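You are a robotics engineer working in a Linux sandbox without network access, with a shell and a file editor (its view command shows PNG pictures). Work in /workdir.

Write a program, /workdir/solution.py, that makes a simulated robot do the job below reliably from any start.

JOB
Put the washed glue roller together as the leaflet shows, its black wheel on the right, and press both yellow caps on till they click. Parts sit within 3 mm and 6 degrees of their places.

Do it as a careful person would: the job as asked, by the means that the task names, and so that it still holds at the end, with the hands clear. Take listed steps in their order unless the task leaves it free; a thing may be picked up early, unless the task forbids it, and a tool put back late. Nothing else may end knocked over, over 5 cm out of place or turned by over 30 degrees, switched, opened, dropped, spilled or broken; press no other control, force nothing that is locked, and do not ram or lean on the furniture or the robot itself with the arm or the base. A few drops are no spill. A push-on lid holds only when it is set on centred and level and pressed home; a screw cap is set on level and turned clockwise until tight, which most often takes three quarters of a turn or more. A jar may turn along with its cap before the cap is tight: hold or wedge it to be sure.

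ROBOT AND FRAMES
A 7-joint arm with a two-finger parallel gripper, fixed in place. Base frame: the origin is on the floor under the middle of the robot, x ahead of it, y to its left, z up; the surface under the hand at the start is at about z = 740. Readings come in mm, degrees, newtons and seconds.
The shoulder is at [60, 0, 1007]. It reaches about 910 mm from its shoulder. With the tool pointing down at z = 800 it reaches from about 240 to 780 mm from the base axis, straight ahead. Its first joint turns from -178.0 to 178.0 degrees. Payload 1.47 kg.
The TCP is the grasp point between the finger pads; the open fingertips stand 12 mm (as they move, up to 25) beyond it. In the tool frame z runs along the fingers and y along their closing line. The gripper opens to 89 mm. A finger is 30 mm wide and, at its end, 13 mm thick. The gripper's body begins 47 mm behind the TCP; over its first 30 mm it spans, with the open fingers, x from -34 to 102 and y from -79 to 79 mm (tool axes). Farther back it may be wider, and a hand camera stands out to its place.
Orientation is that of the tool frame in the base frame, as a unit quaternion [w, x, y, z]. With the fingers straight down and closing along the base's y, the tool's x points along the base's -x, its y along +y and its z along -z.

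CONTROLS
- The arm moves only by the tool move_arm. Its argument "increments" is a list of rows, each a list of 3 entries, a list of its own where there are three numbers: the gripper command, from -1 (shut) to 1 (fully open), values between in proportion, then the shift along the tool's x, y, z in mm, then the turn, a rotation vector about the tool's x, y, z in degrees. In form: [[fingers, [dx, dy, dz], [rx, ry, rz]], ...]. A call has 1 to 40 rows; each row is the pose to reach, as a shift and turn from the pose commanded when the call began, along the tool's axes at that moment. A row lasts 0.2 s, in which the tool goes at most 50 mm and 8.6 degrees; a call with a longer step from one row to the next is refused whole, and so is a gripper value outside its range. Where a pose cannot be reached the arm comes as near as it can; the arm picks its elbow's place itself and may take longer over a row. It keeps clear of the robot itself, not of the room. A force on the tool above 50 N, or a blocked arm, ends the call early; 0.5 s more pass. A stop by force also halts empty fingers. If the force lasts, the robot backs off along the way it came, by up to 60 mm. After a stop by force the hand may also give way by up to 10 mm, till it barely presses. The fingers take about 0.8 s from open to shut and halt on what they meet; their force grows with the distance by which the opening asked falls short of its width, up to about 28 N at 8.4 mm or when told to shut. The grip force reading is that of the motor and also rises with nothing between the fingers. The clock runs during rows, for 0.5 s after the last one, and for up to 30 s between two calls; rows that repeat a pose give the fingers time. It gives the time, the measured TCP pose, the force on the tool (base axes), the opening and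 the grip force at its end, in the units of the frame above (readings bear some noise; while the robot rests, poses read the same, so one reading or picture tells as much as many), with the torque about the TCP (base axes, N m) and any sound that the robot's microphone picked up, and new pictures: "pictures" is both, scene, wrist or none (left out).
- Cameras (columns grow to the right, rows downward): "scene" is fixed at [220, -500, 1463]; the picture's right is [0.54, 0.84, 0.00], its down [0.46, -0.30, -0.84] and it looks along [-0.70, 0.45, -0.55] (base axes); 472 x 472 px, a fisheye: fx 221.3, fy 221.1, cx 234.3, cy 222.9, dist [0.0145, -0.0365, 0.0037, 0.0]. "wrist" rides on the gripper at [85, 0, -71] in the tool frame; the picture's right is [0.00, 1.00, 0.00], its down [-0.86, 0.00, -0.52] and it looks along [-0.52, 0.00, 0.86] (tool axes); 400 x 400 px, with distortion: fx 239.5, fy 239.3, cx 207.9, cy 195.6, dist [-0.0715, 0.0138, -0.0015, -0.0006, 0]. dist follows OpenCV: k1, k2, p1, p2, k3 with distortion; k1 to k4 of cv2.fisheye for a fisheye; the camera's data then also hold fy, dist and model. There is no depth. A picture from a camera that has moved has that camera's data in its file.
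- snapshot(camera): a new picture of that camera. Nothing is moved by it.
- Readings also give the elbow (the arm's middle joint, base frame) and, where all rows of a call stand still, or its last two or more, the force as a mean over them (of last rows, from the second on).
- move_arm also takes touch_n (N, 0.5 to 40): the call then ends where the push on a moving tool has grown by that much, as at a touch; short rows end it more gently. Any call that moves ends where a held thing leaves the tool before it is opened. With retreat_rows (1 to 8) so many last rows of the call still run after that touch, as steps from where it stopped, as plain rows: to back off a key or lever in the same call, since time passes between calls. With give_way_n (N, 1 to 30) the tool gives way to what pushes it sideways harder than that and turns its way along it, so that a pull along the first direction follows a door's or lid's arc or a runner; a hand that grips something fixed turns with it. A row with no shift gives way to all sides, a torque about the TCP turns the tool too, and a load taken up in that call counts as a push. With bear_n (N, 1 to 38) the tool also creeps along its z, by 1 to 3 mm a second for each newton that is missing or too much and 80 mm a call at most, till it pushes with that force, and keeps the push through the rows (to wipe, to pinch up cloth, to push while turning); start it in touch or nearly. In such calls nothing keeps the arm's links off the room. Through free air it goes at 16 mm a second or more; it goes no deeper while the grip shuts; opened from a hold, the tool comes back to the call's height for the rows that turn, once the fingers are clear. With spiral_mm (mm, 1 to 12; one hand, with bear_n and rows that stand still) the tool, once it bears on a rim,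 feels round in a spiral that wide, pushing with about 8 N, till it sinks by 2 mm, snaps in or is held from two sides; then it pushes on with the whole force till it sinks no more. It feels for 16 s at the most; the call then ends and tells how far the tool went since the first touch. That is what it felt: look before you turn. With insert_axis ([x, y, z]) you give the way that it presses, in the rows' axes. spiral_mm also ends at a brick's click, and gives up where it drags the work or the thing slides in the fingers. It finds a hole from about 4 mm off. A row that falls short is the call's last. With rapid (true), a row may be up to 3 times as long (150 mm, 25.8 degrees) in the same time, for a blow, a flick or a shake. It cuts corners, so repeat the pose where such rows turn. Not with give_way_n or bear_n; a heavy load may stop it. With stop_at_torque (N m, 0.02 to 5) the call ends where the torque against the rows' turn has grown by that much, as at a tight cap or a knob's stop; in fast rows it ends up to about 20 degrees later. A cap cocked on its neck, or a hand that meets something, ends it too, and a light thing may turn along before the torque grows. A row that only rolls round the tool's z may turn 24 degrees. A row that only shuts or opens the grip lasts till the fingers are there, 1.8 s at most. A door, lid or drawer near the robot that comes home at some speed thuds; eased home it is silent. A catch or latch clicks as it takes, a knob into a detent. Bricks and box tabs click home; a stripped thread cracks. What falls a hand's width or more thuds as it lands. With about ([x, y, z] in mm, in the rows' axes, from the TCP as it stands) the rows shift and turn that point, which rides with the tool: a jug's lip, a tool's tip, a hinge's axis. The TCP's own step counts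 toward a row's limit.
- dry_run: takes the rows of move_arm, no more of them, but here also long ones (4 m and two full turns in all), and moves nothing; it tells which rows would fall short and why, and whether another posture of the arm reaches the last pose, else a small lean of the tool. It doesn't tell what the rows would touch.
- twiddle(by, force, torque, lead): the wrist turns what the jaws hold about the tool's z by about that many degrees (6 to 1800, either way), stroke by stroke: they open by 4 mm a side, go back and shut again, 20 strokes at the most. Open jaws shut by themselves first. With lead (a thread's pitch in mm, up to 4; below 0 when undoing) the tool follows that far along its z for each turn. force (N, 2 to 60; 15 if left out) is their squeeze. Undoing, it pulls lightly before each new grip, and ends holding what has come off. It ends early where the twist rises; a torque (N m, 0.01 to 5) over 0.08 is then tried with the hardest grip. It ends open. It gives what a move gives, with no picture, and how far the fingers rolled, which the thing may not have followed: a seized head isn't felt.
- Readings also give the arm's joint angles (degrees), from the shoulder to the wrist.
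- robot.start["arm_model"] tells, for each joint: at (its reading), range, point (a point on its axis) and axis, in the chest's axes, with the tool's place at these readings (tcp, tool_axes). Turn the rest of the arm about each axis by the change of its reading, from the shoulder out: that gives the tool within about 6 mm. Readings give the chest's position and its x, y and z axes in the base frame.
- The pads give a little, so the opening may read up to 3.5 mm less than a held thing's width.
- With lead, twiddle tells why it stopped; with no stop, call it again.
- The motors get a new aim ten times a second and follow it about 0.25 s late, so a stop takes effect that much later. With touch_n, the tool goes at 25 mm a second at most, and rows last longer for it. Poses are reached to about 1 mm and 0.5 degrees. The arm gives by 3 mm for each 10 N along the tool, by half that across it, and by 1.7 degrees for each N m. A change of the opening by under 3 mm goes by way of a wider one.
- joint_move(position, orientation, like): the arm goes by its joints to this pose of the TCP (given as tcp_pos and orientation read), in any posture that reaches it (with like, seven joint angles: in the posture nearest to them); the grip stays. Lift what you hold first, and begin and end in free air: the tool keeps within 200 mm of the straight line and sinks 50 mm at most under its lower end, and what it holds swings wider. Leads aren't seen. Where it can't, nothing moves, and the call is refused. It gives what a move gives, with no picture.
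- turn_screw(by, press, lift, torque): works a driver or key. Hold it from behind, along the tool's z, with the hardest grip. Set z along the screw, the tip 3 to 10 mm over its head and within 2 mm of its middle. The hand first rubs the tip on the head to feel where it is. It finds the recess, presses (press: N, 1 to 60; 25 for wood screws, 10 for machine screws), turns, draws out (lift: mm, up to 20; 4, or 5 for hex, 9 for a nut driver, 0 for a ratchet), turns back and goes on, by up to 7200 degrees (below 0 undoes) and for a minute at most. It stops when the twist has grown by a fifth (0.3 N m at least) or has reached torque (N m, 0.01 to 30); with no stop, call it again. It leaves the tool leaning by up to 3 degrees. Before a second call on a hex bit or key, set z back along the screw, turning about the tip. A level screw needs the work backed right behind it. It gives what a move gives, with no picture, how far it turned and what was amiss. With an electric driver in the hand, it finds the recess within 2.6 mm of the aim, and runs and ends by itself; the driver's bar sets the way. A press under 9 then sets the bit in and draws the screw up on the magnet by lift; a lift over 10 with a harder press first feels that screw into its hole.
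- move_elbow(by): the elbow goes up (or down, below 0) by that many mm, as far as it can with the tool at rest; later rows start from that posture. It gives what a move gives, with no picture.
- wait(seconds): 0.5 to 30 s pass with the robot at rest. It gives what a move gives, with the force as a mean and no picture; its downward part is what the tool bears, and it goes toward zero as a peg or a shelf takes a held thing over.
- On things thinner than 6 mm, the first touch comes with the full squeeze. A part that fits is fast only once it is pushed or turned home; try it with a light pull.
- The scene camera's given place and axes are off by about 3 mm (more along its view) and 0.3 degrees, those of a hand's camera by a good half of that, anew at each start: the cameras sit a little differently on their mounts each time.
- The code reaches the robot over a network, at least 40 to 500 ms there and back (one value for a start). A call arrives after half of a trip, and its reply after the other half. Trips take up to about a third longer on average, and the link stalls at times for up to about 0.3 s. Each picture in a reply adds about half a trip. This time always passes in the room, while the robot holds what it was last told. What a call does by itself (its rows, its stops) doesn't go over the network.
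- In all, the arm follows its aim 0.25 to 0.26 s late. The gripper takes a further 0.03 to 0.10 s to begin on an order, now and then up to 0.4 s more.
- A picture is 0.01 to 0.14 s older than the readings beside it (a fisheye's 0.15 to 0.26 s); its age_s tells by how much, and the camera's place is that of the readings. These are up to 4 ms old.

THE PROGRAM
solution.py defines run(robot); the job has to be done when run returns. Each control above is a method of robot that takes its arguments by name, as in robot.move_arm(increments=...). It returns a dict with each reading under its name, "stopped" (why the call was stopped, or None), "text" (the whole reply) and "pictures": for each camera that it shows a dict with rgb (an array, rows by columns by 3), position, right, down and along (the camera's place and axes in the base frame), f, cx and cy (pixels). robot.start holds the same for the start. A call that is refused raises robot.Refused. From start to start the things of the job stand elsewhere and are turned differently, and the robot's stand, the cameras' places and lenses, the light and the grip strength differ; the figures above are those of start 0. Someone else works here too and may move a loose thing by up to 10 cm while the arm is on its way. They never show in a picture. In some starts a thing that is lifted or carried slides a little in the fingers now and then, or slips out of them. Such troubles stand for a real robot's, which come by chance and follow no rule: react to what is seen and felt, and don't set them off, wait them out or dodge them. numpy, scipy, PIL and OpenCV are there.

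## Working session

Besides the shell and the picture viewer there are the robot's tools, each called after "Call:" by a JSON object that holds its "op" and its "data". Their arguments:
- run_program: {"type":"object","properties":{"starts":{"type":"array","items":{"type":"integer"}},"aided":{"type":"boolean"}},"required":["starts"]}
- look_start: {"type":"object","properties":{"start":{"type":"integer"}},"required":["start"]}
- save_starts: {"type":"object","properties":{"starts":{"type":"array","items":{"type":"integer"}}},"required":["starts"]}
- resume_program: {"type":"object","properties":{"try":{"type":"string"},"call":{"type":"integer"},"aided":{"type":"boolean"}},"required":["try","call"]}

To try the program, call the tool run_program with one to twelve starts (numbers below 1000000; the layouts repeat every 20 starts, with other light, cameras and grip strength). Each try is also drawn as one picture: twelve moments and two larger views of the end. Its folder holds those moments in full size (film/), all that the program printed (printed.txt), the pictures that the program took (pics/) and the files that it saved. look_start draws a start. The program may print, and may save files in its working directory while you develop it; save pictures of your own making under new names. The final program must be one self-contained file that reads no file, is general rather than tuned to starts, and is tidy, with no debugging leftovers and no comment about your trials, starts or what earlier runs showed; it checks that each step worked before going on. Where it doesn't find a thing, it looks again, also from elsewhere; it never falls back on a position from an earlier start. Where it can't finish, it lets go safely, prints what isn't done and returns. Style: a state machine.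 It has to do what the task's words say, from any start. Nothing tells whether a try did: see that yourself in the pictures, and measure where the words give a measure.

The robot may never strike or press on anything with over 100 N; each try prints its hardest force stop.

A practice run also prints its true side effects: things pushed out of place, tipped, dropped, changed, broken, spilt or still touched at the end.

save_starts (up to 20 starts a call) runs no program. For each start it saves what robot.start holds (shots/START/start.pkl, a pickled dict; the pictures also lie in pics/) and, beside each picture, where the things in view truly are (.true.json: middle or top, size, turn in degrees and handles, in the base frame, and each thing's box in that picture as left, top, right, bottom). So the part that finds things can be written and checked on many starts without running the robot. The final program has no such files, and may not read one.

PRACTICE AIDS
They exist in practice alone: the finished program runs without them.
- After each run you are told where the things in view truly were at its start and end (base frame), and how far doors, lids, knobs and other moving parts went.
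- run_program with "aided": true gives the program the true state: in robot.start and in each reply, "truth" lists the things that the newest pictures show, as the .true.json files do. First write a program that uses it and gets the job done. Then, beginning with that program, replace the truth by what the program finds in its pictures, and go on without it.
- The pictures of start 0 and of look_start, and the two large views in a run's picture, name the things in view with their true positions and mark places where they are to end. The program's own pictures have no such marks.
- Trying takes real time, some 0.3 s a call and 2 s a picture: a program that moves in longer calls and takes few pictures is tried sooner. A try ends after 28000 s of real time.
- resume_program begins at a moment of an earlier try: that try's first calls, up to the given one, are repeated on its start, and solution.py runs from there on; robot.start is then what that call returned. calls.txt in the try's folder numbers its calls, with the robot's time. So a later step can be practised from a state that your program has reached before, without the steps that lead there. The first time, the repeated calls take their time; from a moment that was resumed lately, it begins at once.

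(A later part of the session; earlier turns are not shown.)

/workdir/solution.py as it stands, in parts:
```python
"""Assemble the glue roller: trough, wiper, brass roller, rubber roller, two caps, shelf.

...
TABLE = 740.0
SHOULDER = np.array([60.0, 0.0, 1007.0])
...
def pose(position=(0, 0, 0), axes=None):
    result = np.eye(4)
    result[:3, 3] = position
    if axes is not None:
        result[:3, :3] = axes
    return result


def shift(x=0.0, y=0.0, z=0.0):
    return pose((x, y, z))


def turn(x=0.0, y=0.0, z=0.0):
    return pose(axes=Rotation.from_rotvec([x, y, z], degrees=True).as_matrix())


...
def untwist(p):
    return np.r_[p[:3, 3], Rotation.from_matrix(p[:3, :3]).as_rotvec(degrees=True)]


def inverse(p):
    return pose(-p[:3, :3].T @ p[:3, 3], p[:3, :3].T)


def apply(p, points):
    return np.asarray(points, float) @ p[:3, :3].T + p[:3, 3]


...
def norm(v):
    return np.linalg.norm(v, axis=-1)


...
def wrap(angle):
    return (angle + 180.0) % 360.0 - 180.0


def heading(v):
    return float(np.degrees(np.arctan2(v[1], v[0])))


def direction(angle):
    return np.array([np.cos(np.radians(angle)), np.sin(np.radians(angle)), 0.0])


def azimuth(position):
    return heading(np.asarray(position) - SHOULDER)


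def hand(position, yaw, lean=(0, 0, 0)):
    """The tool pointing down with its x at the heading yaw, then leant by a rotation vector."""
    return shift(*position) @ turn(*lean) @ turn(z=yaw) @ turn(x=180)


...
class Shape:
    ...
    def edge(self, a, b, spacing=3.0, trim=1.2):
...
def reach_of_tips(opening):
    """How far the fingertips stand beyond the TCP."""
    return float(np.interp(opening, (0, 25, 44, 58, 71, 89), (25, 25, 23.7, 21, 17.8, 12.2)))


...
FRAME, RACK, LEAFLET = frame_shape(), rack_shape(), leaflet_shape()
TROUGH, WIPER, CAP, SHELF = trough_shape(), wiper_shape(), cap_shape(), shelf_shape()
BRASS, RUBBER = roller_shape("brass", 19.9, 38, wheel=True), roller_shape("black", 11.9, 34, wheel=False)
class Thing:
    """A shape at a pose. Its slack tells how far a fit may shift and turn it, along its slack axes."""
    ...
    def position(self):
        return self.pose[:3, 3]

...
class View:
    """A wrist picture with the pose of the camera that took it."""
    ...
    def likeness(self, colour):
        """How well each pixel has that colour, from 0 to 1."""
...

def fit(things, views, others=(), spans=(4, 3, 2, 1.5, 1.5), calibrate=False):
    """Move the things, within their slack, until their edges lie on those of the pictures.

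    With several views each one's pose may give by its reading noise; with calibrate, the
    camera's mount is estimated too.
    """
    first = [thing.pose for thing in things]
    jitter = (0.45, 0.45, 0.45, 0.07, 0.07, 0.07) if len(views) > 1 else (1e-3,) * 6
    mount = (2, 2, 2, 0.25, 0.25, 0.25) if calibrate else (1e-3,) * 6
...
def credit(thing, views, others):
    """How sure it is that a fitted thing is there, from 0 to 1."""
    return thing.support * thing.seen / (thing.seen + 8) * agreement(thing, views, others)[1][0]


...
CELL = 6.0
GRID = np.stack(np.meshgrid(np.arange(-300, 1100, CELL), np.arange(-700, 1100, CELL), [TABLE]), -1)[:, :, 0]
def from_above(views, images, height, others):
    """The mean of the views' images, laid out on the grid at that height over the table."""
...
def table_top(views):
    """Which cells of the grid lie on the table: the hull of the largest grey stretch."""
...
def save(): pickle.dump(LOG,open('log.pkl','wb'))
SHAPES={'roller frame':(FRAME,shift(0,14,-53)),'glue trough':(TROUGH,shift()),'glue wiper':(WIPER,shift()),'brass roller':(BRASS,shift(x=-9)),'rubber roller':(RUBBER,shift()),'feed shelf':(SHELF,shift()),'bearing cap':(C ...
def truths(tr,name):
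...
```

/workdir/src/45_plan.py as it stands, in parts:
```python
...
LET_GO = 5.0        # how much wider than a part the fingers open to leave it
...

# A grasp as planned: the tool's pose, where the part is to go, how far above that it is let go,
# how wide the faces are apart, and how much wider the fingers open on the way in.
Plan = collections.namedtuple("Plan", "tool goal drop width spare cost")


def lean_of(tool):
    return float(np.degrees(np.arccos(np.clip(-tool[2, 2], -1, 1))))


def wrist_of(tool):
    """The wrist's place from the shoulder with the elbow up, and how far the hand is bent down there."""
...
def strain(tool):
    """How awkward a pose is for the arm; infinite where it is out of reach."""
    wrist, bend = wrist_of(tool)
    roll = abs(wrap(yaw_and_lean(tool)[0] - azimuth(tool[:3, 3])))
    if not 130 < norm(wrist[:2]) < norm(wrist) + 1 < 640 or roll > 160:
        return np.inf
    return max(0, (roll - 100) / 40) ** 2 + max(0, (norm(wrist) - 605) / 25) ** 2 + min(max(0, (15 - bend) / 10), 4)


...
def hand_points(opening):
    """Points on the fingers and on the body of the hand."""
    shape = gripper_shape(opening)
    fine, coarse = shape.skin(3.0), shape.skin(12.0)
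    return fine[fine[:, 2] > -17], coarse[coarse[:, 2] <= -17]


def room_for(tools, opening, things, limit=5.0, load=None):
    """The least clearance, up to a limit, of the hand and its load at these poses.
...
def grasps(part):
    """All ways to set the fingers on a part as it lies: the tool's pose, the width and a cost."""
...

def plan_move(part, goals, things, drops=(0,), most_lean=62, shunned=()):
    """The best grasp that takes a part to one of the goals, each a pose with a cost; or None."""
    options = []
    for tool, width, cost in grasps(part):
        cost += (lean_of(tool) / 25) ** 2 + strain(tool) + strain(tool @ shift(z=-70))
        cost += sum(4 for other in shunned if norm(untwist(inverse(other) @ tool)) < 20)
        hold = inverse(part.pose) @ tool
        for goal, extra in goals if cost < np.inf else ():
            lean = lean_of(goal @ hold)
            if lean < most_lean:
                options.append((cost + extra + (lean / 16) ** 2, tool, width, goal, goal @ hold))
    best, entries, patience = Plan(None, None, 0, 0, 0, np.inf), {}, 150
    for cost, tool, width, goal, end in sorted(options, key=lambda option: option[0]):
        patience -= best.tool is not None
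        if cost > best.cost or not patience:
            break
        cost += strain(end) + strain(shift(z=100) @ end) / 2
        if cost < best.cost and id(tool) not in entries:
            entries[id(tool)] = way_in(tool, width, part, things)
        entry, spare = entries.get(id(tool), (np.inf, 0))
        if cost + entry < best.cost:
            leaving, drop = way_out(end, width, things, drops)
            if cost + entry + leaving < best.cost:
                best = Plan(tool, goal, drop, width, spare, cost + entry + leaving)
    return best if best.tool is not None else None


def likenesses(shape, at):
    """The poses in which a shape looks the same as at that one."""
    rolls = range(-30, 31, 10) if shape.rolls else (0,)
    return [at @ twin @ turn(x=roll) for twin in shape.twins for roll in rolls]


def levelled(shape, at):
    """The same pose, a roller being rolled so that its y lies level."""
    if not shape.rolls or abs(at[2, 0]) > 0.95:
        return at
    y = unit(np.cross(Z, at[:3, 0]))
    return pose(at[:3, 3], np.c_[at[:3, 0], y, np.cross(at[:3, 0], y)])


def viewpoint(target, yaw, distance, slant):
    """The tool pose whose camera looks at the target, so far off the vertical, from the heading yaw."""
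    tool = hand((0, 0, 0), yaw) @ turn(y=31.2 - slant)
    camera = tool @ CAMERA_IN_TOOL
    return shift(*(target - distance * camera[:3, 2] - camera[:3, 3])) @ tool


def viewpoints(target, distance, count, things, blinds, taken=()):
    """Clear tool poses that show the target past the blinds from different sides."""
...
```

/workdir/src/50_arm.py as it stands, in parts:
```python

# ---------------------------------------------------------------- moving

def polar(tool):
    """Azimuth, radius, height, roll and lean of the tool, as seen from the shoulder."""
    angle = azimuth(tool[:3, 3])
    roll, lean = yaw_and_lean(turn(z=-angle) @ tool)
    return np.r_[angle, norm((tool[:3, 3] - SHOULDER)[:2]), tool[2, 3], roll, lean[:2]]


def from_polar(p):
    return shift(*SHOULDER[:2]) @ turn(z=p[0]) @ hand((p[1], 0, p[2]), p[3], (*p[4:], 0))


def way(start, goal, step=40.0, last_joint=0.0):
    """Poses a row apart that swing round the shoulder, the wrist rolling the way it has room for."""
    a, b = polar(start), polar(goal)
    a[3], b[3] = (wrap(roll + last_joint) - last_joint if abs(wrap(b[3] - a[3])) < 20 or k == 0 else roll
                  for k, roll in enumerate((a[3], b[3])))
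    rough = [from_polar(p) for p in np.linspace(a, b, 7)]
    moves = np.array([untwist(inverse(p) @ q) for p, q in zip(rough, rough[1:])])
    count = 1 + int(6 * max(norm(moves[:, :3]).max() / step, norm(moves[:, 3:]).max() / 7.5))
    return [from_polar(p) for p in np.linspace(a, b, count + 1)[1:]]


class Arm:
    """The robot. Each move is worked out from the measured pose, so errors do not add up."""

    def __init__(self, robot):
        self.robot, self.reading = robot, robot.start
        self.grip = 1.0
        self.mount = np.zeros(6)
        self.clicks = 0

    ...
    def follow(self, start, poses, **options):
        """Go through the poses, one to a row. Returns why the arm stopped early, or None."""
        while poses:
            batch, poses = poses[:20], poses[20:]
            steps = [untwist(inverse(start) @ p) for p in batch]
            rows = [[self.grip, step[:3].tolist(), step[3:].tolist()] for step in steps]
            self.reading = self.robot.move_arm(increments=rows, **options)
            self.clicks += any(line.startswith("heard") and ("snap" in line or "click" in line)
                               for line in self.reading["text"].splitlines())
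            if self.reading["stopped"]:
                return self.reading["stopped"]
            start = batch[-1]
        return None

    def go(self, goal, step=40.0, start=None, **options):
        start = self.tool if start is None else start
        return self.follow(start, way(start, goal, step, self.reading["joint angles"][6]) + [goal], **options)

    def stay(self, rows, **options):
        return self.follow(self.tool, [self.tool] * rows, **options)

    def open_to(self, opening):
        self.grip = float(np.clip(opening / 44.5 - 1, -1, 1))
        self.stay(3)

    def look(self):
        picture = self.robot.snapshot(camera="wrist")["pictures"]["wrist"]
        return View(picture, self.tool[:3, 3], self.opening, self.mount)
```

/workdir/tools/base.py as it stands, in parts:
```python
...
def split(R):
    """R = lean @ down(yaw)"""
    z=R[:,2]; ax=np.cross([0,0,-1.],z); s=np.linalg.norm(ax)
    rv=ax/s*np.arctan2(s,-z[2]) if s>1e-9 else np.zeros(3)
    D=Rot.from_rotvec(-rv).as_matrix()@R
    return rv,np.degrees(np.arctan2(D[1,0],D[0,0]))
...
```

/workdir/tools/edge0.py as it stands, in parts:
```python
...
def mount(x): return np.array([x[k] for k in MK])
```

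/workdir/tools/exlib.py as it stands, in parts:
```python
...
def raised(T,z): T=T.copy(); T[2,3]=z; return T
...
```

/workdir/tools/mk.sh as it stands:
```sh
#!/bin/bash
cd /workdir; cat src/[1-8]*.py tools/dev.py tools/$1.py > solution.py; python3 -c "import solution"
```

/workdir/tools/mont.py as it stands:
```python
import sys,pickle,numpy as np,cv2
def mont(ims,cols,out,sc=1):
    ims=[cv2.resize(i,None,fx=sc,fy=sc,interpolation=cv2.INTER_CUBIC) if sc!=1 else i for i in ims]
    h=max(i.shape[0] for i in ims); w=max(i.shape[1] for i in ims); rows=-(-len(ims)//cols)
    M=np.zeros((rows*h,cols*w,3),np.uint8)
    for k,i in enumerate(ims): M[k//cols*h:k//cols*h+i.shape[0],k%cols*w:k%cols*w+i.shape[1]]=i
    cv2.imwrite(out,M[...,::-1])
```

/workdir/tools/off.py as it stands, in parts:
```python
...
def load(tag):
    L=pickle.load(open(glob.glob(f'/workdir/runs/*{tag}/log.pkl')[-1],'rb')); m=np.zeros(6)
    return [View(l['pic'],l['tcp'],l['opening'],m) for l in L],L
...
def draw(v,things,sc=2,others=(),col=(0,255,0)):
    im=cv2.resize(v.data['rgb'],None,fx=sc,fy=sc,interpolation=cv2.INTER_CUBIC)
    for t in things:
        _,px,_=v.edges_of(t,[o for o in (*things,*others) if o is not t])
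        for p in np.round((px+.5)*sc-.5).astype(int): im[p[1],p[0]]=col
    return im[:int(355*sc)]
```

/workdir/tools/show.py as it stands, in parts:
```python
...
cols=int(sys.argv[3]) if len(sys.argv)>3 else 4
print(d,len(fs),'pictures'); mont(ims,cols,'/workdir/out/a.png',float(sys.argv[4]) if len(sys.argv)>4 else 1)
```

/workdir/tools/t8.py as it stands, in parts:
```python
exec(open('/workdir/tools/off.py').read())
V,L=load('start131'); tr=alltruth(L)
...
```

```bash
cd /workdir && python3 - <<'E'
import re
p='src/45_plan.py'; s=open(p).read()
s=s.replace("if not 130 < norm(wrist[:2]) < norm(wrist) + 1 < 640 or roll > 160:","if norm(wrist[:2]) < 130 or not 225 < norm(wrist) < 640 or roll > 160:")
s=s.replace('''def plan_move(part, goals, things, drops=(0,), most_lean=62, shunned=()):
    """The best grasp that takes a part to one of the goals, each a pose with a cost; or None."""
    options = []
    for tool, width, cost in grasps(part):
        cost += (lean_of(tool) / 25) ** 2 + strain(tool) + strain(tool @ shift(z=-70))
        cost += sum(4 for other in shunned if norm(untwist(inverse(other) @ tool)) < 20)
        hold = inverse(part.pose) @ tool
        for goal, extra in goals if cost < np.inf else ():
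            lean = lean_of(goal @ hold)
            if lean < most_lean:
                options.append((cost + extra + (lean / 16) ** 2, tool, width, goal, goal @ hold))
    best, entries, patience = Plan(None, None, 0, 0, 0, np.inf), {}, 150
    for cost, tool, width, goal, end in sorted(options, key=lambda option: option[0]):
        patience -= best.tool is not None
''','''def plan_move(part, goals, things, drops=(0,), shunned=()):
    """The best grasp that takes a part to one of the goals, each a pose with a cost.

    Where there is none, the plan's cost is infinite.
    """
    options = []
    for tool, width, cost in grasps(part):
        cost += (lean_of(tool) / 25) ** 2 + strain(tool) + strain(tool @ shift(z=-70))
        cost += sum(4 for other in shunned if norm(untwist(inverse(other) @ tool)) < 20)
        hold = inverse(part.pose) @ tool
        for goal, extra in goals if cost < np.inf else ():
            lean = lean_of(goal @ hold)
            if lean < 62:
                options.append((cost + extra + (lean / 16) ** 2, tool, width, goal, goal @ hold))
    best, entries, patience = NO_PLAN, {}, 150
    for cost, tool, width, goal, end in sorted(options, key=lambda option: option[0]):
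        patience -= best is not NO_PLAN
''')
s=s.replace('''                best = Plan(tool, goal, drop, width, spare, cost + entry + leaving)
    return best if best.tool is not None else None
''','''                best = Plan(tool, inverse(tool) @ part.pose, goal, drop, width, spare, cost + entry + leaving)
    return best


def canted(part):
    """The part as it would stand if the closing fingers tipped it a little onto one edge."""
    for axis, angle in itertools.product(part.pose[:3, :3].T, (13, -13)):
        if abs(axis[2]) < 0.3:
            at = pose(part.position, (turn(*angle * axis) @ part.pose)[:3, :3])
            yield Thing(part.shape, shift(z=bottom_of(part.shape, part.pose) - bottom_of(part.shape, at)) @ at)


def bottom_of(shape, at):
    return apply(at, shape.shell)[:, 2].min()
''')
s=s.replace('''# A grasp as planned: the tool's pose, where the part is to go, how far above that it is let go,
# how wide the faces are apart, and how much wider the fingers open on the way in.
Plan = collections.namedtuple("Plan", "tool goal drop width spare cost")
''','''# A grasp as planned: the tool's pose, the part's pose in the hand, where it is to go, how far above
# that it is let go, how wide its faces are apart, and how much wider the fingers open on the way in.
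Plan = collections.namedtuple("Plan", "tool hold goal drop width spare cost")
NO_PLAN = Plan(None, None, None, 0, 0, 0, np.inf)
''')
open(p,'w').write(s)

p='src/50_arm.py'; s=open(p).read()
s=s.replace('''    a[3], b[3] = (wrap(roll + last_joint) - last_joint if abs(wrap(b[3] - a[3])) < 20 or k == 0 else roll
                  for k, roll in enumerate((a[3], b[3])))
''','''    roll = wrap(b[3] - a[3])
    a[3] = b[3] - roll if abs(roll) < 20 else wrap(a[3] + last_joint) - last_joint
''')
s=s.replace('''class Arm:''','''def raised(tool, height, pull=0.0):
    """The tool at that height or more, pulled toward the shoulder and kept within easy reach."""
    p = polar(tool)
    p[1:3] = max(p[1] - pull, min(p[1], 330)), max(p[2], height)
    for _ in range(30):
        span = norm(wrist_of(from_polar(p))[0])
        p[1] += 8 * (int(span < 235) - int(span > 630))
    return from_polar(p)


def route(start, goal, opening, things, load=None):
    """The stops of the lowest way up, across and down that has room; None if there is none."""
    points = np.vstack([hand_points(round(opening))[0]] + ([] if load is None else [load]))
    floor = TABLE + HEADROOM - min((points @ tool[2, :3]).min() for tool in (start, goal))
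    best = (0.0, None)
    for higher, pull in sorted(itertools.product((0, 60, 130, 190), (0, 50, 120)), key=sum):
        up, over = (raised(tool, floor + higher, pull) for tool in (start, goal))
        room = room_for(way(up, over, 25.0), opening, things, 20.0, load)
        if room > best[0]:
            legs = way(start, up, 20.0)[1:] + way(over, goal, 20.0)[:-1]
            room = min(room, 5 * room_for(legs, opening, things, 4.0, load))
        if room > best[0]:
            best = (room, [up, over, goal])
        if room >= 20:
            break
    return best[1]


class Arm:''')
s=s.replace('''            if self.reading["stopped"]:
                return self.reading["stopped"]
''','''            if self.reading["stopped"] or "out of reach" in self.reading["text"]:
                return self.reading["stopped"] or "out of reach"
''')
s=s.replace("# ---------------------------------------------------------------- moving\n","# ---------------------------------------------------------------- moving\n\nHEADROOM = 135.0        # over the table, for whatever the arm swings across it\n\n")
open(p,'w').write(s)
E
cat > src/60_job.py <<'E'


# ---------------------------------------------------------------- the job

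# A step of the leaflet: the part's seat in the frame, its place in the rack, how far above the seat
# it meets its guides, the heights at which it may be let go, its top, and the push that seats it.
Step = collections.namedtuple("Step", "name shape seat in_rack entry drops top push")
STEPS = (
    Step("trough", TROUGH, (0, 0, 26), None, 94, (0,), -11, 8),
    Step("wiper", WIPER, (0, 24.5, 74), (0, 74, 34), 58, (0, 10, 20), 26, 8),
    Step("brass roller", BRASS, (0, 0, 56), (0, -80, 38), 54, range(0, 28, 3), 20, 0),
    Step("rubber roller", RUBBER, (0, 0, 88), (0, 0, 34), 22, (0, 3, 6), 12, 0),
    Step("right cap", CAP, (72, 0, 109), None, 7, (0,), 9.4, 20),
    Step("left cap", CAP, (-72, 0, 109), None, 7, (0,), 9.4, 20),
    Step("shelf", SHELF, (0, -56, 71), None, 9, (0, 2, 4), 4.7, 8),
)
WIDE_SPANS = (8, 6, 4, 3, 2, 1.5, 1.5)
SURE, LIKELY = 0.45, 0.2        # credits
MOST_TROUBLES = 8               # in one step


class Trouble(Exception):
    """Something did not work; the message tells what."""


def refit(thing, views, others, slack=None, at=None, spans=WIDE_SPANS):
    """A copy of the thing, fitted to the views from its own or another pose, with its credit."""
    copy = Thing(thing.shape, thing.pose if at is None else at, slack or thing.slack, thing.slack_axes)
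    fit([copy], views, others, spans)
    copy.credit = credit(copy, views, others)
    return copy


def misfit(shape, at, goal):
    """How far a pose is from the nearest one that looks like the goal, in mm and degrees."""
    errors = [untwist(inverse(levelled(shape, goal @ twin)) @ levelled(shape, at)) for twin in shape.twins]
    error = min(errors, key=lambda e: norm(e[3:]))
    return norm(error[:3]), norm(error[3:])


class Assembly:
    """A state machine: each state is a method that returns the next one."""

    def __init__(self, robot):
        self.arm = Arm(robot)
        self.ahead = azimuth(self.arm.tool[:3, 3])
        self.frame = self.rack = self.leaflet = None
        self.views = []             # of the last survey
        self.table = None           # the cells of the grid that lie on the table
        self.loose = {}             # for each step to come, its part where last seen
        self.done = []
        self.plan = NO_PLAN
        self.staging = False        # whether the plan only sets the part down for a better grip
        self.hold = None            # the part's pose in the hand
        self.clear_credit = 0.0     # its credit there when first seen
        self.origin = None          # where it was picked up
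        self.clicked = False
        self.shunned = []           # grasps that failed
        self.troubles = 0

    def run(self):
        state = self.survey
        while state:
            try:
                state = state()
            except (Trouble, self.arm.robot.Refused) as trouble:
                print(f"{self.step.name}: {trouble}")
                self.troubles += 1
                state = None if state == self.give_up else self.recover if self.troubles < MOST_TROUBLES else self.give_up
        missing = [step.name for step in STEPS if step not in self.done]
        print("Not done: " + ", ".join(missing) if missing else "The glue roller is put together.")

    # ------------------------------------------------------------ what is known

    @property
    def step(self):
        return next((step for step in STEPS if step not in self.done), STEPS[-1])

    def seat(self, step):
        return self.frame.pose @ shift(*step.seat)

    def seated(self):
        return [Thing(step.shape, self.seat(step)) for step in self.done]

    def things(self, but=None):
        """All that is known to stand on the table."""
        known = [self.frame, self.rack, self.leaflet, *self.loose.values()]
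        return [thing for thing in known if thing is not None and thing is not but] + self.seated()

    def near(self, position, distance):
        return self.table & (norm((GRID - position)[..., :2]) < distance)

    def free_spots(self, part):
        """Places near a part, in easy reach, with bare table all round."""
        bare = from_above(self.views, [view.likeness("table") for view in self.views], 0, ()) > 0.6
        bare = bare & self.table | (norm((GRID - part.position)[..., :2]) < part.shape.radius + 10)
        for thing in self.things(but=part):
            bare &= norm((GRID - thing.position)[..., :2]) > min(thing.shape.radius, 130)
        room = CELL * cv2.distanceTransform(bare.astype(np.uint8), cv2.DIST_L2, 3) - part.shape.radius
        reach = norm((GRID - SHOULDER)[..., :2])
        merit = 4 * np.minimum(room, 60) - np.abs(reach - 500) - 0.3 * norm(GRID - part.position)
        merit[room < 5] = -np.inf
        spots = []
        while len(spots) < 3 and merit.max() > -np.inf:
            spots.append(GRID[np.unravel_index(merit.argmax(), merit.shape)])
            merit[norm(GRID - spots[-1]) < 70] = -np.inf
        return spots

    # ------------------------------------------------------------ moves and looks

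    def feel(self, goal, step=40.0, **options):
        """Move toward a pose; tells whether a touch ended the move."""
        stopped = self.arm.go(goal, step, **options)
        self.check_hold()
        if stopped == "out of reach":
            raise Trouble("a pose is out of reach")
        return bool(stopped)

    def move(self, goal, step=40.0, **options):
        if self.feel(goal, step, **options):
            raise Trouble("the hand met something on its way")

    def check_hold(self):
        if self.hold is not None and self.arm.opening < 0.5 * self.plan.width:
            self.hold = None
            raise Trouble("it slipped out of the fingers")

    def travel(self, goal, but=None):
        load = None if self.hold is None else apply(self.hold, self.step.shape.shell)
        stops = route(self.arm.tool, goal, self.arm.opening, self.things(but), load)
        if stops is None:
            raise Trouble("there is no clear way")
        for stop in stops:
            if stop is goal or norm(untwist(inverse(self.arm.tool) @ stop)) > 6 < norm(untwist(inverse(goal) @ stop)):
                self.move(stop)

    def look_round(self, target, distance, count, blinds, taken=()):
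        """The views already taken of a place, and so many more from other sides."""
        views = list(taken)
        if self.arm.grip < 1:
            self.arm.open_to(89)
        for tool in viewpoints(target, distance, count, self.things(), blinds, taken):
            self.travel(tool)
            views.append(self.arm.look())
        if not views:
            raise Trouble("there is no place to look from")
        return views

    def in_hand(self, view, others):
        """The held part as a view shows it. Where it has slid between the pads, the hold is renewed."""
        part = Thing(self.step.shape, view.tool @ self.hold, (1.5, 0.7, 1.5, 1, 2, 1), view.tool[:3, :3])
        seen = refit(part, [view], others)
        if seen.credit < 0.85 * self.clear_credit or norm(seen.position - part.position) > 2:
            slides = [view.tool @ shift(x, 0, z) @ shift(z=15) @ turn(y=tilt) @ shift(z=-15) @ self.hold
                      for x, z, tilt in itertools.product((0, -5, 5), (0, -4, 4, 8), (0, -7, 7))]
            seen = max([seen] + [refit(part, [view], others, (3, 0.7, 3, 1, 6, 1), at) for at in slides],
                       key=lambda thing: thing.credit - 0.01 * norm(thing.position - part.position))
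            self.hold = inverse(view.tool) @ seen.pose
        return seen

    def aim(self, lift, rounds):
        """By sight, bring the held part so far above its seat."""
        goal_in_frame = inverse(self.frame.pose) @ self.plan.goal
        for left in range(rounds, 0, -1):
            view = self.arm.look()
            others = self.things(but=self.frame)
            part = self.in_hand(view, others + [self.frame])
            frame = refit(self.frame, [view], others + [part], (4, 4, 1, 0.08, 0.08, 2))
            if frame.support < 0.55 or norm(frame.position - self.frame.position) > 6:
                raise Trouble("the frame is not where it was")
            goal = shift(z=lift) @ frame.pose @ goal_in_frame
            error = untwist(inverse(part.pose) @ goal)
            if part.shape.rolls:
                goal = goal @ turn(x=-error[3])
                error[3] = 0
            off = goal[:3, 3] - part.position
            if norm(off[:2]) < 0.6 and abs(off[2]) < 3 and norm(error[3:]) * part.shape.radius < 50:
                return
            self.move(goal @ inverse(part.pose) @ view.tool, 10.0, start=view.tool)

    def lift(self):
        """How far the held part is above its goal."""
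        return (self.arm.tool @ self.hold)[2, 3] - self.plan.goal[2, 3]

    def sink(self, depth, touch):
        return self.feel(shift(z=-depth) @ self.arm.tool, 3.0, touch_n=touch)

    def bear(self, force, **options):
        self.arm.stay(6, bear_n=force, insert_axis=(-Z @ self.arm.tool[:3, :3]).tolist(), **options)
        self.check_hold()

    def rise(self, by):
        self.move(raised(self.arm.tool, self.arm.tool[2, 3] + by), 10.0, touch_n=12)

    def let_go(self):
        self.hold = None
        self.arm.open_to(self.arm.opening + LET_GO + 0.5)

    # ------------------------------------------------------------ states

    def survey(self):
        """Look along the table from high up, to both sides as far as it goes."""
        def look_at(angle):
            self.move(viewpoint(SHOULDER * (1, 1, 0) + 520 * direction(angle) + TABLE * Z, angle, 490, 0))
            self.views.append(self.arm.look())
            return self.views[-1]

        self.move(raised(self.arm.tool, 1100))
        self.arm.open_to(89)
        self.views = []
        middle = self.ahead + 9 * (self.troubles % 3)
        first = look_at(middle)
        for side in (1, -1):
            view = first
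            for angle in middle + side * np.array([27, 54, 81]):
                strip = SHOULDER * (1, 1, 0) + TABLE * Z + np.arange(350, 750, 10)[:, None] * direction(angle - 10 * side)
                if view.likeness("table").take(view.spots(strip)).mean() < 0.08 or abs(angle) > 150:
                    break
                view = look_at(angle)
        self.table = table_top(self.views) & (norm((GRID - SHOULDER)[..., :2]) < 950)
        self.leaflet = self.leaflet or search(LEAFLET, self.views, [], self.table)
        frame = search(FRAME, self.views, [self.leaflet] * bool(self.leaflet), self.table)
        if frame is None or frame.credit < LIKELY:
            raise Trouble("the frame is not to be seen")
        self.frame = frame
        return self.calibrate

    def calibrate(self):
        """Fix the frame's pose and the camera's mount from four sides."""
        views = self.look_round(self.frame.position + 50 * Z, 235, 4, [self.leaflet] * bool(self.leaflet))
        fit([self.frame], views, self.things(but=self.frame), WIDE_SPANS, calibrate=len(views) > 2)
        if self.frame.support < 0.6:
            raise Trouble("the frame is not where it was")
        return self.take_stock

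    def take_stock(self):
        """Find the rack and all loose parts in the pictures of the survey."""
        region = self.near(self.frame.position, 550)
        self.loose = {}
        if self.rack is None:
            self.rack = search(RACK, self.views, self.things(), region)
        for step in sorted((s for s in STEPS if s not in self.done), key=lambda s: (not s.in_rack, s.shape is TROUGH)):
            if step.in_rack and self.rack and not (step is self.step and self.troubles):
                self.loose[step] = Thing(step.shape, self.rack.pose @ shift(*step.in_rack))
                continue
            for rests in (step.shape.rests[:1], step.shape.rests):
                part = search(step.shape, self.views, self.things(), region, rests, SURE)
                if part and part.credit > (LIKELY / 2 if rests is step.shape.rests else SURE):
                    self.loose[step] = part
                    break
        return self.locate

    def locate(self):
        """Look at this step's part from close by."""
        guess = self.loose.get(self.step)
        if guess is None:
            raise Trouble("it is not to be seen")
        shape, others = guess.shape, self.things(but=guess)
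        views = []
        for distance in (240, 300):
            views = self.look_round(guess.position, distance, 2, others, views)
            part = refit(guess, views, others, Thing.ON_TABLE)
            if part.credit < SURE:
                found = search(shape, views, others, self.near(guess.position, 140), enough=SURE)
                part = max(part, found or part, key=lambda thing: thing.credit)
            tilted = refit(part, views, others, Thing.FREE)
            if tilted.credit > part.credit + 0.03 and np.hypot(*misfit(shape, tilted.pose, part.pose)) > 2:
                part = tilted
            if part.credit > SURE:
                break
        if part.credit < LIKELY:
            del self.loose[self.step]
            raise Trouble("it is not where it was")
        part.pose, part.slack = levelled(shape, part.pose), Thing.ON_TABLE
        self.loose[self.step] = part
        return self.choose_grasp

    def choose_grasp(self):
        """Plan to take the part straight to its seat, or else to where it can be gripped better."""
        step, part = self.step, self.loose[self.step]
        others = self.things(but=part)
        goals = [(goal, 0) for goal in likenesses(step.shape, self.seat(step))]
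        self.plan, self.staging = plan_move(part, goals, others, step.drops, self.shunned), False
        if self.plan.cost > 14:
            rests = step.shape.rests[1:2] if step.shape.rolls else () if step.shape is WIPER else step.shape.rests
            goals = [(shift(*spot) @ turn(z=yaw) @ rest @ twin, 0.5 * i + 30 * (k > 0))
                     for i, spot in enumerate(self.free_spots(part)) for yaw in range(0, 360, 30)
                     for k, rest in enumerate(rests) for twin in step.shape.twins]
            staged = plan_move(part, goals, others, (0,), self.shunned)
            if staged is NO_PLAN and self.plan is NO_PLAN:
                staged = min((plan_move(tipped, goals, others, (0,), self.shunned) for tipped in canted(part)),
                             key=lambda plan: plan.cost, default=NO_PLAN)
            if staged.cost + 10 < self.plan.cost:
                self.plan, self.staging = staged, True
        if self.plan is NO_PLAN:
            raise Trouble("the hand has no room to grip it")
        return self.pick

    def pick(self):
        part, plan = self.loose[self.step], self.plan
        others, grasp = self.things(but=part), inverse(part.pose) @ plan.tool
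        self.shunned.append(plan.tool)
        self.travel(plan.tool @ shift(z=-70))
        self.arm.open_to(plan.width + plan.spare)
        for back in (22, 0):
            view = self.arm.look()
            seen = refit(part, [view], others, (5, 5, 0.3, 0.08, 0.08, 4))
            if seen.credit < 0.5 * self.loose[self.step].credit:
                raise Trouble("it is not where it was")
            part = seen
            self.move(part.pose @ grasp @ shift(z=-back), 5.0, start=view.tool, touch_n=5)
        self.origin = self.arm.tool
        self.arm.open_to(0)
        if not max(0.5 * plan.width, plan.width - 4) < self.arm.opening < plan.width + 2:
            self.arm.open_to(plan.width + plan.spare)
            raise Trouble("the fingers did not close on it")
        self.hold, self.clear_credit, self.clicked = plan.hold, 0.9, False
        del self.loose[self.step]
        self.rise(45)
        self.clear_credit = self.in_hand(self.arm.look(), others).credit
        return self.set_down if self.staging else self.carry

    def set_down(self):
        """Stand the part on the free spot of the plan."""
        goal = self.plan.goal
        self.travel(shift(z=25) @ goal @ inverse(self.hold))
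        self.in_hand(self.arm.look(), self.things())
        self.move(shift(z=15) @ goal @ inverse(self.hold))
        self.sink(20, 3)
        self.let_go()
        self.loose[self.step] = Thing(self.step.shape, goal)
        self.rise(40)
        return self.locate

    def carry(self):
        """Bring the part over the frame, then down to just above its guides."""
        hover = self.step.entry + 4
        above = max(hover + 8, TABLE + HEADROOM - 10 - bottom_of(self.step.shape, self.plan.goal))
        self.travel(shift(z=above) @ self.plan.goal @ inverse(self.hold))
        self.aim(hover, 6)
        return self.insert

    def insert(self):
        """Lower the part by feel to where it is let go; a cap is pushed on till it clicks."""
        step, drop, clicks = self.step, self.plan.drop, self.arm.clicks
        if step.shape is TROUGH:
            self.sink(self.lift() - 20, 4)
        for _ in range(1 if step.push else 6):
            if self.lift() > drop + 1.5:
                self.sink(self.lift() - drop + 2 * (drop == 0), 4 if step.push else 6)
        if step.push and (self.lift() > drop + 1 or step.shape is CAP):
            self.bear(step.push, spiral_mm=2.5)
        self.clicked = self.arm.clicks > clicks
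        if self.lift() > drop + 4.5:
            raise Trouble("it did not go in")
        self.let_go()
        self.rise(TABLE + HEADROOM + 25 - self.arm.tool[2, 3])
        return self.press if step.shape is CAP and not self.clicked else self.check

    def press(self):
        """Press the part home with the shut fingertips."""
        step, clicks = self.step, self.arm.clicks
        top = self.seat(step)[:3, 3] + (step.top + reach_of_tips(0)) * Z
        tools = [hand(top, heading(self.frame.pose[:3, 0]) + yaw) for yaw in range(0, 360, 90)]
        tool = min(tools, key=lambda t: strain(t) - room_for([t], 0, self.things()))
        self.arm.open_to(0)
        self.travel(shift(z=20) @ tool)
        self.move(shift(z=14) @ tool, 10.0, touch_n=4)
        self.sink(18, 4)
        self.bear(30 if step.shape is CAP else 8)
        self.clicked |= self.arm.clicks > clicks
        self.rise(TABLE + HEADROOM + 25 - self.arm.tool[2, 3])
        return self.check

    def check(self):
        """See from two sides that the part sits in its place."""
        step, others = self.step, self.things()
        seat = self.seat(step)
        views = self.look_round(seat[:3, 3], 215, 2, others)
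        part = Thing(step.shape, seat)
        self.frame = refit(self.frame, views, self.things(but=self.frame) + [part])
        part = refit(part, views, self.things(), (4, 4, 4, 5, 5, 5))
        off, turned = misfit(step.shape, part.pose, self.seat(step))
        if part.credit < LIKELY or off > 2.8 or turned > 5:
            self.loose[step] = part
            raise Trouble("it does not sit in its place")
        self.done.append(step)
        self.troubles, self.shunned = 0, []
        return self.withdraw if len(self.done) == len(STEPS) else self.locate

    def recover(self):
        """Get clear, then take the step up again from what is known."""
        if self.hold is not None:
            self.rise(max(10, self.step.entry + 12 - self.lift()))
            return self.set_down if self.staging else self.carry
        self.rise(max(10, TABLE + HEADROOM + 25 - self.arm.tool[2, 3]))
        return self.locate if self.step in self.loose else self.survey

    def give_up(self):
        """Put back what the hand holds."""
        if self.hold is not None:
            self.travel(shift(z=30) @ self.origin)
            self.sink(33, 4)
            self.let_go()
            self.rise(60)
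        return self.withdraw

    def withdraw(self):
        self.arm.go(raised(self.arm.tool, 1050, 60))
        return None


def run(robot):
    Assembly(robot).run()
E
cat > tools/dev.py <<'E'


# ---- development helpers
import pickle,time,sys
np.set_printoptions(precision=2,suppress=True,linewidth=170)
LOG=[]; OUT=None; JOB=None
def say(*a):
    global OUT
    OUT=OUT or open('log.txt','w'); print(*a,file=OUT,flush=True)
SHAPES={'roller frame':(FRAME,shift(0,14,-53)),'glue trough':(TROUGH,shift()),'glue wiper':(WIPER,shift()),'brass roller':(BRASS,shift(x=-9)),'rubber roller':(RUBBER,shift()),'feed shelf':(SHELF,shift()),'bearing cap':(CAP,shift())}
def truths(tr,name):
    return [Thing(SHAPES[name][0],shift(*t['centre'])@turn(z=t['yaw'])@SHAPES[name][1]) for t in tr if t['name']==name]
def _look(self):
    r=self.robot.snapshot(camera='wrist'); v=View(r['pictures']['wrist'],self.tool[:3,3],self.opening,self.mount); v.id=len(LOG)
    LOG.append(dict(pic=v.data,tcp=self.tool[:3,3].copy(),opening=self.opening,mount=self.mount.copy(),t=self.reading['t'],truth=r.get('truth'),fits=[],hold=JOB and JOB.hold,
        things=[(t.shape.colour,t.pose) for t in JOB.things()] if JOB and JOB.frame else []))
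    say(f'  look #{v.id}'); return v
Arm.look=_look
_follow=Arm.follow
def _f(self,start,poses,**o):
    t0=self.tool; s=_follow(self,start,poses,**o); r=self.reading
    if o or s or len(poses)==3 and np.allclose(start,poses[-1]) or 'heard' in r:
        say(f"   mv t={r['t']} {({k:v for k,v in o.items() if k!='insert_axis'})} asked={(poses[-1]-start)[:3,3].round(1)} went={(self.tool-t0)[:3,3].round(1)} F={r['wrist_force']} w={r['gripper_width']}"+(f" lift={JOB.lift():.1f}" if JOB and JOB.hold is not None else ''),r.get('heard',''),(s or '')[:90].replace('the force on the tool changed by as much as was asked','TOUCH'))
    return s
Arm.follow=_f
_refit=refit
def refit(thing,views,others,slack=None,at=None,**k):
    c=_refit(thing,views,others,slack,at,**k)
    if at is None:
        say(f"    fit {c.shape.colour} {[v.id for v in views]} moved={np.r_[c.position-thing.position,untwist(inverse(thing.pose)@c.pose)[3:]].round(1)} sup={c.support:.2f}/{c.seen} cr={c.credit:.2f}")
        for v in views: LOG[v.id]['fits'].append((c.shape.colour,c.pose,v.jitter.copy()))
    return c
_search=search
def search(shape,views,*a,**k):
    t0=time.process_time(); c=_search(shape,views,*a,**k)
    say(f"    search {shape.colour} -> "+(f"{c.position.round(1)} {untwist(c.pose)[3:].round()} sup={c.support:.2f} cr={c.credit:.2f}" if c else 'None'),f'{time.process_time()-t0:.0f}s')
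    if c:
        for v in views: LOG[v.id]['fits'].append((c.shape.colour,c.pose,v.jitter.copy()))
    return c
_misfit=misfit
def misfit(shape,at,goal):
    m=_misfit(shape,at,goal); say(f'    misfit {m[0]:.1f} mm {m[1]:.1f} deg',(at-goal)[:3,3].round(1)); return m
def _wrap(name):
    f=getattr(Assembly,name)
    def g(self):
        say(f"== {name} [{self.step.name}] t={self.arm.reading['t']} cpu={time.process_time():.0f}")
        try: r=f(self)
        except Exception as e: say('!! ',repr(e)); raise
        if name=='choose_grasp':
            p=self.plan; say(f"    plan w={p.width}+{p.spare} lean={lean_of(p.tool):.0f}/{lean_of(p.goal@inverse(p.hold)):.0f} drop={p.drop} cost={p.cost:.1f} staging={self.staging} at={p.tool[:3,3].round()}")
        if name=='calibrate': say('    mount',self.arm.mount,untwist(self.frame.pose),self.frame.support)
        return r
    setattr(Assembly,name,g)
for _n in 'survey calibrate take_stock locate choose_grasp pick set_down carry insert press check recover give_up withdraw put_back inspect'.split():
    if hasattr(Assembly,_n): _wrap(_n)
def save(): pickle.dump(LOG,open('log.pkl','wb'))
def run(robot):
    global JOB
    JOB=Assembly(robot)
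    try: JOB.run()
    finally: save()
E
echo "" > tools/none.py; tools/mk.sh none; wc solution.py
```

```text
 1564  9444 75378 solution.py
```

Call:
{"op": "run_program", "data": {"starts": [5], "aided": true}}

```text
start 5: the program ran to its end; ended at 449 s after 145 calls; force stops 0; side effects: none; picture: runs/013_start5/film.png
truly, at the start (base frame, mm): roller frame middle [389.0, -26.0, 793.0], turned -97.0 degrees; glue trough middle [336.0, 273.0, 754.0], turned 69.0 degrees; glue wiper middle [498.0, -240.0, 774.0], turned -90.0 degrees; brass roller middle [344.0, -249.0, 778.0], turned -90.0 degrees; rubber roller middle [424.0, -240.0, 774.0], turned -90.0 degrees; feed shelf middle [507.0, 288.0, 745.0], turned -85.0 degrees; bearing cap middle [439.0, 217.0, 750.0], turned -69.0 degrees; bearing cap middle [467.0, 143.0, 750.0], turned -132.0 degrees; roller leaflet middle [686.0, 55.0, 873.0], turned -93.0 degrees
truly, at the end (base frame, mm): roller frame middle [389.0, -26.0, 793.0], turned -97.0 degrees; glue trough middle [403.0, -28.0, 766.0], turned 83.0 degrees; glue wiper middle [498.0, -240.0, 774.0], turned -90.0 degrees; brass roller middle [344.0, -249.0, 778.0], turned -90.0 degrees; rubber roller middle [424.0, -240.0, 774.0], turned -90.0 degrees; feed shelf middle [507.0, 288.0, 745.0], turned -85.0 degrees; bearing cap middle [439.0, 217.0, 750.0], turned -69.0 degrees; bearing cap middle [467.0, 143.0, 750.0], turned -132.0 degrees; roller leaflet middle [686.0, 55.0, 873.0], turned -93.0 degrees
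trough: it is not where it was
trough: it did not go in
trough: it slipped out of the fingers
trough: the hand has no room to grip it
trough: the hand has no room to grip it
trough: the hand has no room to grip it
trough: the hand has no room to grip it
trough: the hand has no room to grip it
Not done: trough, wiper, brass roller, rubber roller, right cap, left cap, shelf
```

```bash
cd /workdir && head -90 runs/013_start5/log.txt; ls -la --time-style=full-iso runs/013_start5 | head
```

```text
== survey [trough] t=0.0 cpu=1
   mv t=2.4 {} asked=[0. 0. 0.] went=[ 0.  -0.1  0. ] F=[-0.3, -0.2, -1.3] w=88.7  
  look #0
  look #1
  look #2
  look #3
  look #4
  look #5
    search white -> [600.5  60.4 739.9] [-23.  24. -91.] sup=0.72 cr=0.60 4s
    search red -> [405.  -29.  739.9] [  0.  -0. -97.] sup=0.85 cr=0.83 4s
== calibrate [trough] t=23.1 cpu=9
  look #6
  look #7
  look #8
  look #9
    mount [-1.38  1.31 -1.35 -0.3   0.12  0.12] [402.14 -27.55 739.81   0.04  -0.02 -96.95] 0.8271508
== take_stock [trough] t=44.9 cpu=10
    search oak -> [ 424.  -240.8  740.1] [ -0.   0. -91.] sup=0.76 cr=0.70 3s
    search yellow -> [466.6 142.8 749.8] [ 0. -0. 51.] sup=0.83 cr=0.60 1s
    search yellow -> [438.9 216.4 749.8] [  0.  -0. 113.] sup=0.83 cr=0.59 1s
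    search beech -> [506.6 287.7 744.8] [-0.  0. 95.] sup=0.93 cr=0.90 1s
    search grey -> [337.6 273.8 754. ] [-0.  0. 69.] sup=0.61 cr=0.56 1s
== locate [trough] t=44.9 cpu=16
  look #10
  look #11
    fit grey [10, 11] moved=[-2.3 -0.9  0.1 -0.   0.   0. ] sup=0.98/516 cr=0.87
    fit grey [10, 11] moved=[ 0.1 -0.   0.2 -0.5  0.  -0. ] sup=0.98/516 cr=0.87
== choose_grasp [trough] t=58.3 cpu=17
    plan w=56+20 lean=12/12 drop=0 cost=1.6 staging=False at=[335. 271. 778.]
== pick [trough] t=58.3 cpu=18
   mv t=64.7 {} asked=[0. 0. 0.] went=[ 0.  -0.1  0. ] F=[-0.2, -0.2, 0.9] w=75.9  
  look #12
    fit grey [12] moved=[ 0.9  1.1  0.3 -0.   0.   0. ] sup=0.96/206 cr=0.88
   mv t=67.9 {'touch_n': 5} asked=[  5.8   9.5 -44.2] went=[  5.6   7.9 -42. ] F=[0.7, 0.0, 0.4] w=75.9  
  look #13
    fit grey [13] moved=[ 0.1  0.3 -0.  -0.  -0.   0.3] sup=0.04/206 cr=0.04
!!  Trouble('it is not where it was')
== recover [trough] t=67.9 cpu=18
   mv t=72.9 {'touch_n': 12} asked=[ 0.   0.  98.1] went=[-1.2  1.7 96.8] F=[-0.6, -0.3, 0.2] w=75.9  
== locate [trough] t=72.9 cpu=18
   mv t=74.3 {} asked=[0. 0. 0.] went=[ 0.  -1.4  0.7] F=[-0.2, 0.6, 0.4] w=88.8  
  look #14
  look #15
    fit grey [14, 15] moved=[ 3.  -2.1 -0.   0.  -0.   2.1] sup=0.09/516 cr=0.08
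    search grey -> [325.3 180.4 754. ] [-0.  0. 69.] sup=0.81 cr=0.74 3s
    fit grey [14, 15] moved=[-1.  -2.8 -0.2 -0.4  0.3 -0.1] sup=0.96/398 cr=0.81
    misfit 3.0 mm 0.5 deg [-1.  -2.8 -0.2]
== choose_grasp [trough] t=80.0 cpu=22
    plan w=56+20 lean=12/12 drop=0 cost=3.9 staging=False at=[325. 179. 778.]
== pick [trough] t=80.0 cpu=23
   mv t=94.6 {} asked=[0. 0. 0.] went=[0.1 0.  0.1] F=[-0.1, -0.4, -0.1] w=76.0  
  look #16
    fit grey [16] moved=[ 0.3 -0.7  0.2 -0.  -0.   0.2] sup=1.00/206 cr=0.93
   mv t=97.8 {'touch_n': 5} asked=[ -3.3  -7.9 -47.6] went=[ -4.7  -7.  -47.8] F=[0.0, 0.5, 0.3] w=76.0  
  look #17
    fit grey [17] moved=[-0.8 -0.5  0.1  0.  -0.  -0.2] sup=0.98/206 cr=0.86
   mv t=99.9 {'touch_n': 5} asked=[ -0.8  -5.3 -20.4] went=[  0.   -6.1 -20.9] F=[-0.7, 0.6, -0.8] w=76.0  
   mv t=101.5 {} asked=[0. 0. 0.] went=[-1.5  0.2 -0.3] F=[0.0, -0.7, 0.6] w=56.1  
   mv t=104.1 {'touch_n': 12} asked=[ 0.  0. 45.] went=[ 0.   1.1 47.3] F=[-0.6, -0.3, -0.8] w=56.1 lift=35.8  
  look #18
    fit grey [18] moved=[ 0.1 -0.9 -0.5  0.1 -0.5  0.2] sup=0.75/196 cr=0.65
== carry [trough] t=104.1 cpu=25
  look #19
    fit grey [19] moved=[-0.1 -0.2 -0.2 -0.1  0.2 -0. ] sup=0.84/196 cr=0.49
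    fit red [19] moved=[ 0.1 -0.1  0.3 -0.   0.   0.2] sup=0.67/177 cr=0.48
  look #20
    fit grey [20] moved=[-0.2 -1.7 -0.1  0.1  0.1  0. ] sup=0.87/181 cr=0.42
    fit red [20] moved=[ 0.4 -0.7 -0.   0.  -0.   0.1] sup=0.73/171 cr=0.36
  look #21
    fit grey [21] moved=[-0.1 -0.3 -0.1  0.1  0.2 -0. ] sup=0.81/167 cr=0.54
    fit red [21] moved=[ 0.  -0.5  0.5 -0.   0.1  0.1] sup=0.77/166 cr=0.63
  look #22
    fit grey [22] moved=[ 0.  -0.1 -0.1  0.1  0.1 -0. ] sup=0.82/167 cr=0.56
    fit red [22] moved=[ 0.6 -0.   0.5 -0.   0.   0.1] sup=0.76/171 cr=0.61
  look #23
    fit grey [23] moved=[-0.  -0.1 -0.1  0.1  0.2 -0. ] sup=0.81/167 cr=0.53
    fit red [23] moved=[ 0.1 -0.7  0.7 -0.   0.   0. ] sup=0.79/167 cr=0.49
== insert [trough] t=124.5 cpu=38
   mv t=129.4 {'touch_n': 4} asked=[  0.   0. -80.] went=[-0.8  0.5 -6.3] F=[0.1, 0.3, -0.6] w=56.1 lift=93.7  stopped in row 4: TOUCH; the commanded pos
   mv t=130.4 {'touch_n': 4} asked=[  0.    0.  -95.7] went=[ 0.3  0.3 -0.4] F=[-0.5, -0.4, -0.1] w=56.1 lift=93.3  stopped in row 2: TOUCH; the commanded pos
   mv t=134.0 {'bear_n': 8, 'spiral_mm': 2.5} asked=[0. 0. 0.] went=[  1.7   2.2 -10.1] F=[0.6, 1.1, 1.3] w=56.1 lift=82.7  stopped in row 6: it sank and bears again, or is held from two sides; the commanded pose i
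!!  Trouble('it did not go in')
== recover [trough] t=134.0 cpu=38
   mv t=136.2 {'touch_n': 12} asked=[ 0.   0.  23.3] went=[-1.3  0.4 22.2] F=[-0.2, 0.2, 0.3] w=0.0 lift=104.9  stopped in row 4: the held thing left the tool; the commanded pose is now the measured one
!!  Trouble('it slipped out of the fingers')
== recover [trough] t=136.2 cpu=38
   mv t=137.4 {'touch_n': 12} asked=[ 0.  0. 10.] went=[ 2.1 -0.5 10.6] F=[1.1, -0.3, 0.2] w=0.0  
== survey [trough] t=137.4 cpu=38
   mv t=141.2 {} asked=[0. 0. 0.] went=[ 0.1 -0.1 -0.1] F=[-1.1, 0.4, 0.1] w=88.8  
  look #24
total 21740
drwxr-xr-x  4 agent agent     4096 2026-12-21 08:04:27.989085172 +0000 .
drwxr-xr-x 33 agent agent     4096 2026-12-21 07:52:38.197060709 +0000 ..
-rw-r--r--  1 agent agent     2884 1970-01-01 00:00:00.000000000 +0000 calls.txt
drwxr-xr-x  2 agent agent     4096 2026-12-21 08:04:27.945085170 +0000 film
-rw-r--r--  1 agent agent   918243 1970-01-01 00:00:00.000000000 +0000 film.png
-rw-r--r--  1 agent agent 21229413 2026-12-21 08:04:15.773084751 +0000 log.pkl
-rw-r--r--  1 agent agent     7975 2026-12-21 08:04:05.773084406 +0000 log.txt
drwxr-xr-x  2 agent agent     4096 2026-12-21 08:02:14.432557587 +0000 pics
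-rw-r--r--  1 agent agent      375 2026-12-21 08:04:15.733084749 +0000 printed.txt
```

```bash
cd /workdir && cat > tools/sv.py <<'E'
# sv.py RUNTAG "[ids]" cols scale [nofit]
exec(open('/workdir/tools/off.py').read())
import os
d=sorted(glob.glob(f'/workdir/runs/*{sys.argv[1]}*'))[-1]
L=pickle.load(open(d+'/log.pkl','rb'))
BY={s.colour:s for s in (FRAME,RACK,LEAFLET,TROUGH,WIPER,CAP,SHELF,BRASS,RUBBER)}
ids=eval(sys.argv[2]); sc=float(sys.argv[4]) if len(sys.argv)>4 else 1.5; ims=[]
for i in ids:
    l=L[i]; v=View(l['pic'],l['tcp'],l['opening'],l['mount']); last={}
    for c,p,j in l['fits']: last[c]=Thing(BY[c],p); v.jitter=j
    im=draw(v,[] if len(sys.argv)>5 else list(last.values()),sc).copy(); cv2.putText(im,str(i),(3,14),0,.5,(255,255,0)); ims.append(im)
mont(ims,int(sys.argv[3]),'/workdir/out/a.png',1)
E
python3 tools/sv.py 013_ "[18,19,23,24]" 2 2
```

```text
(no output)
```

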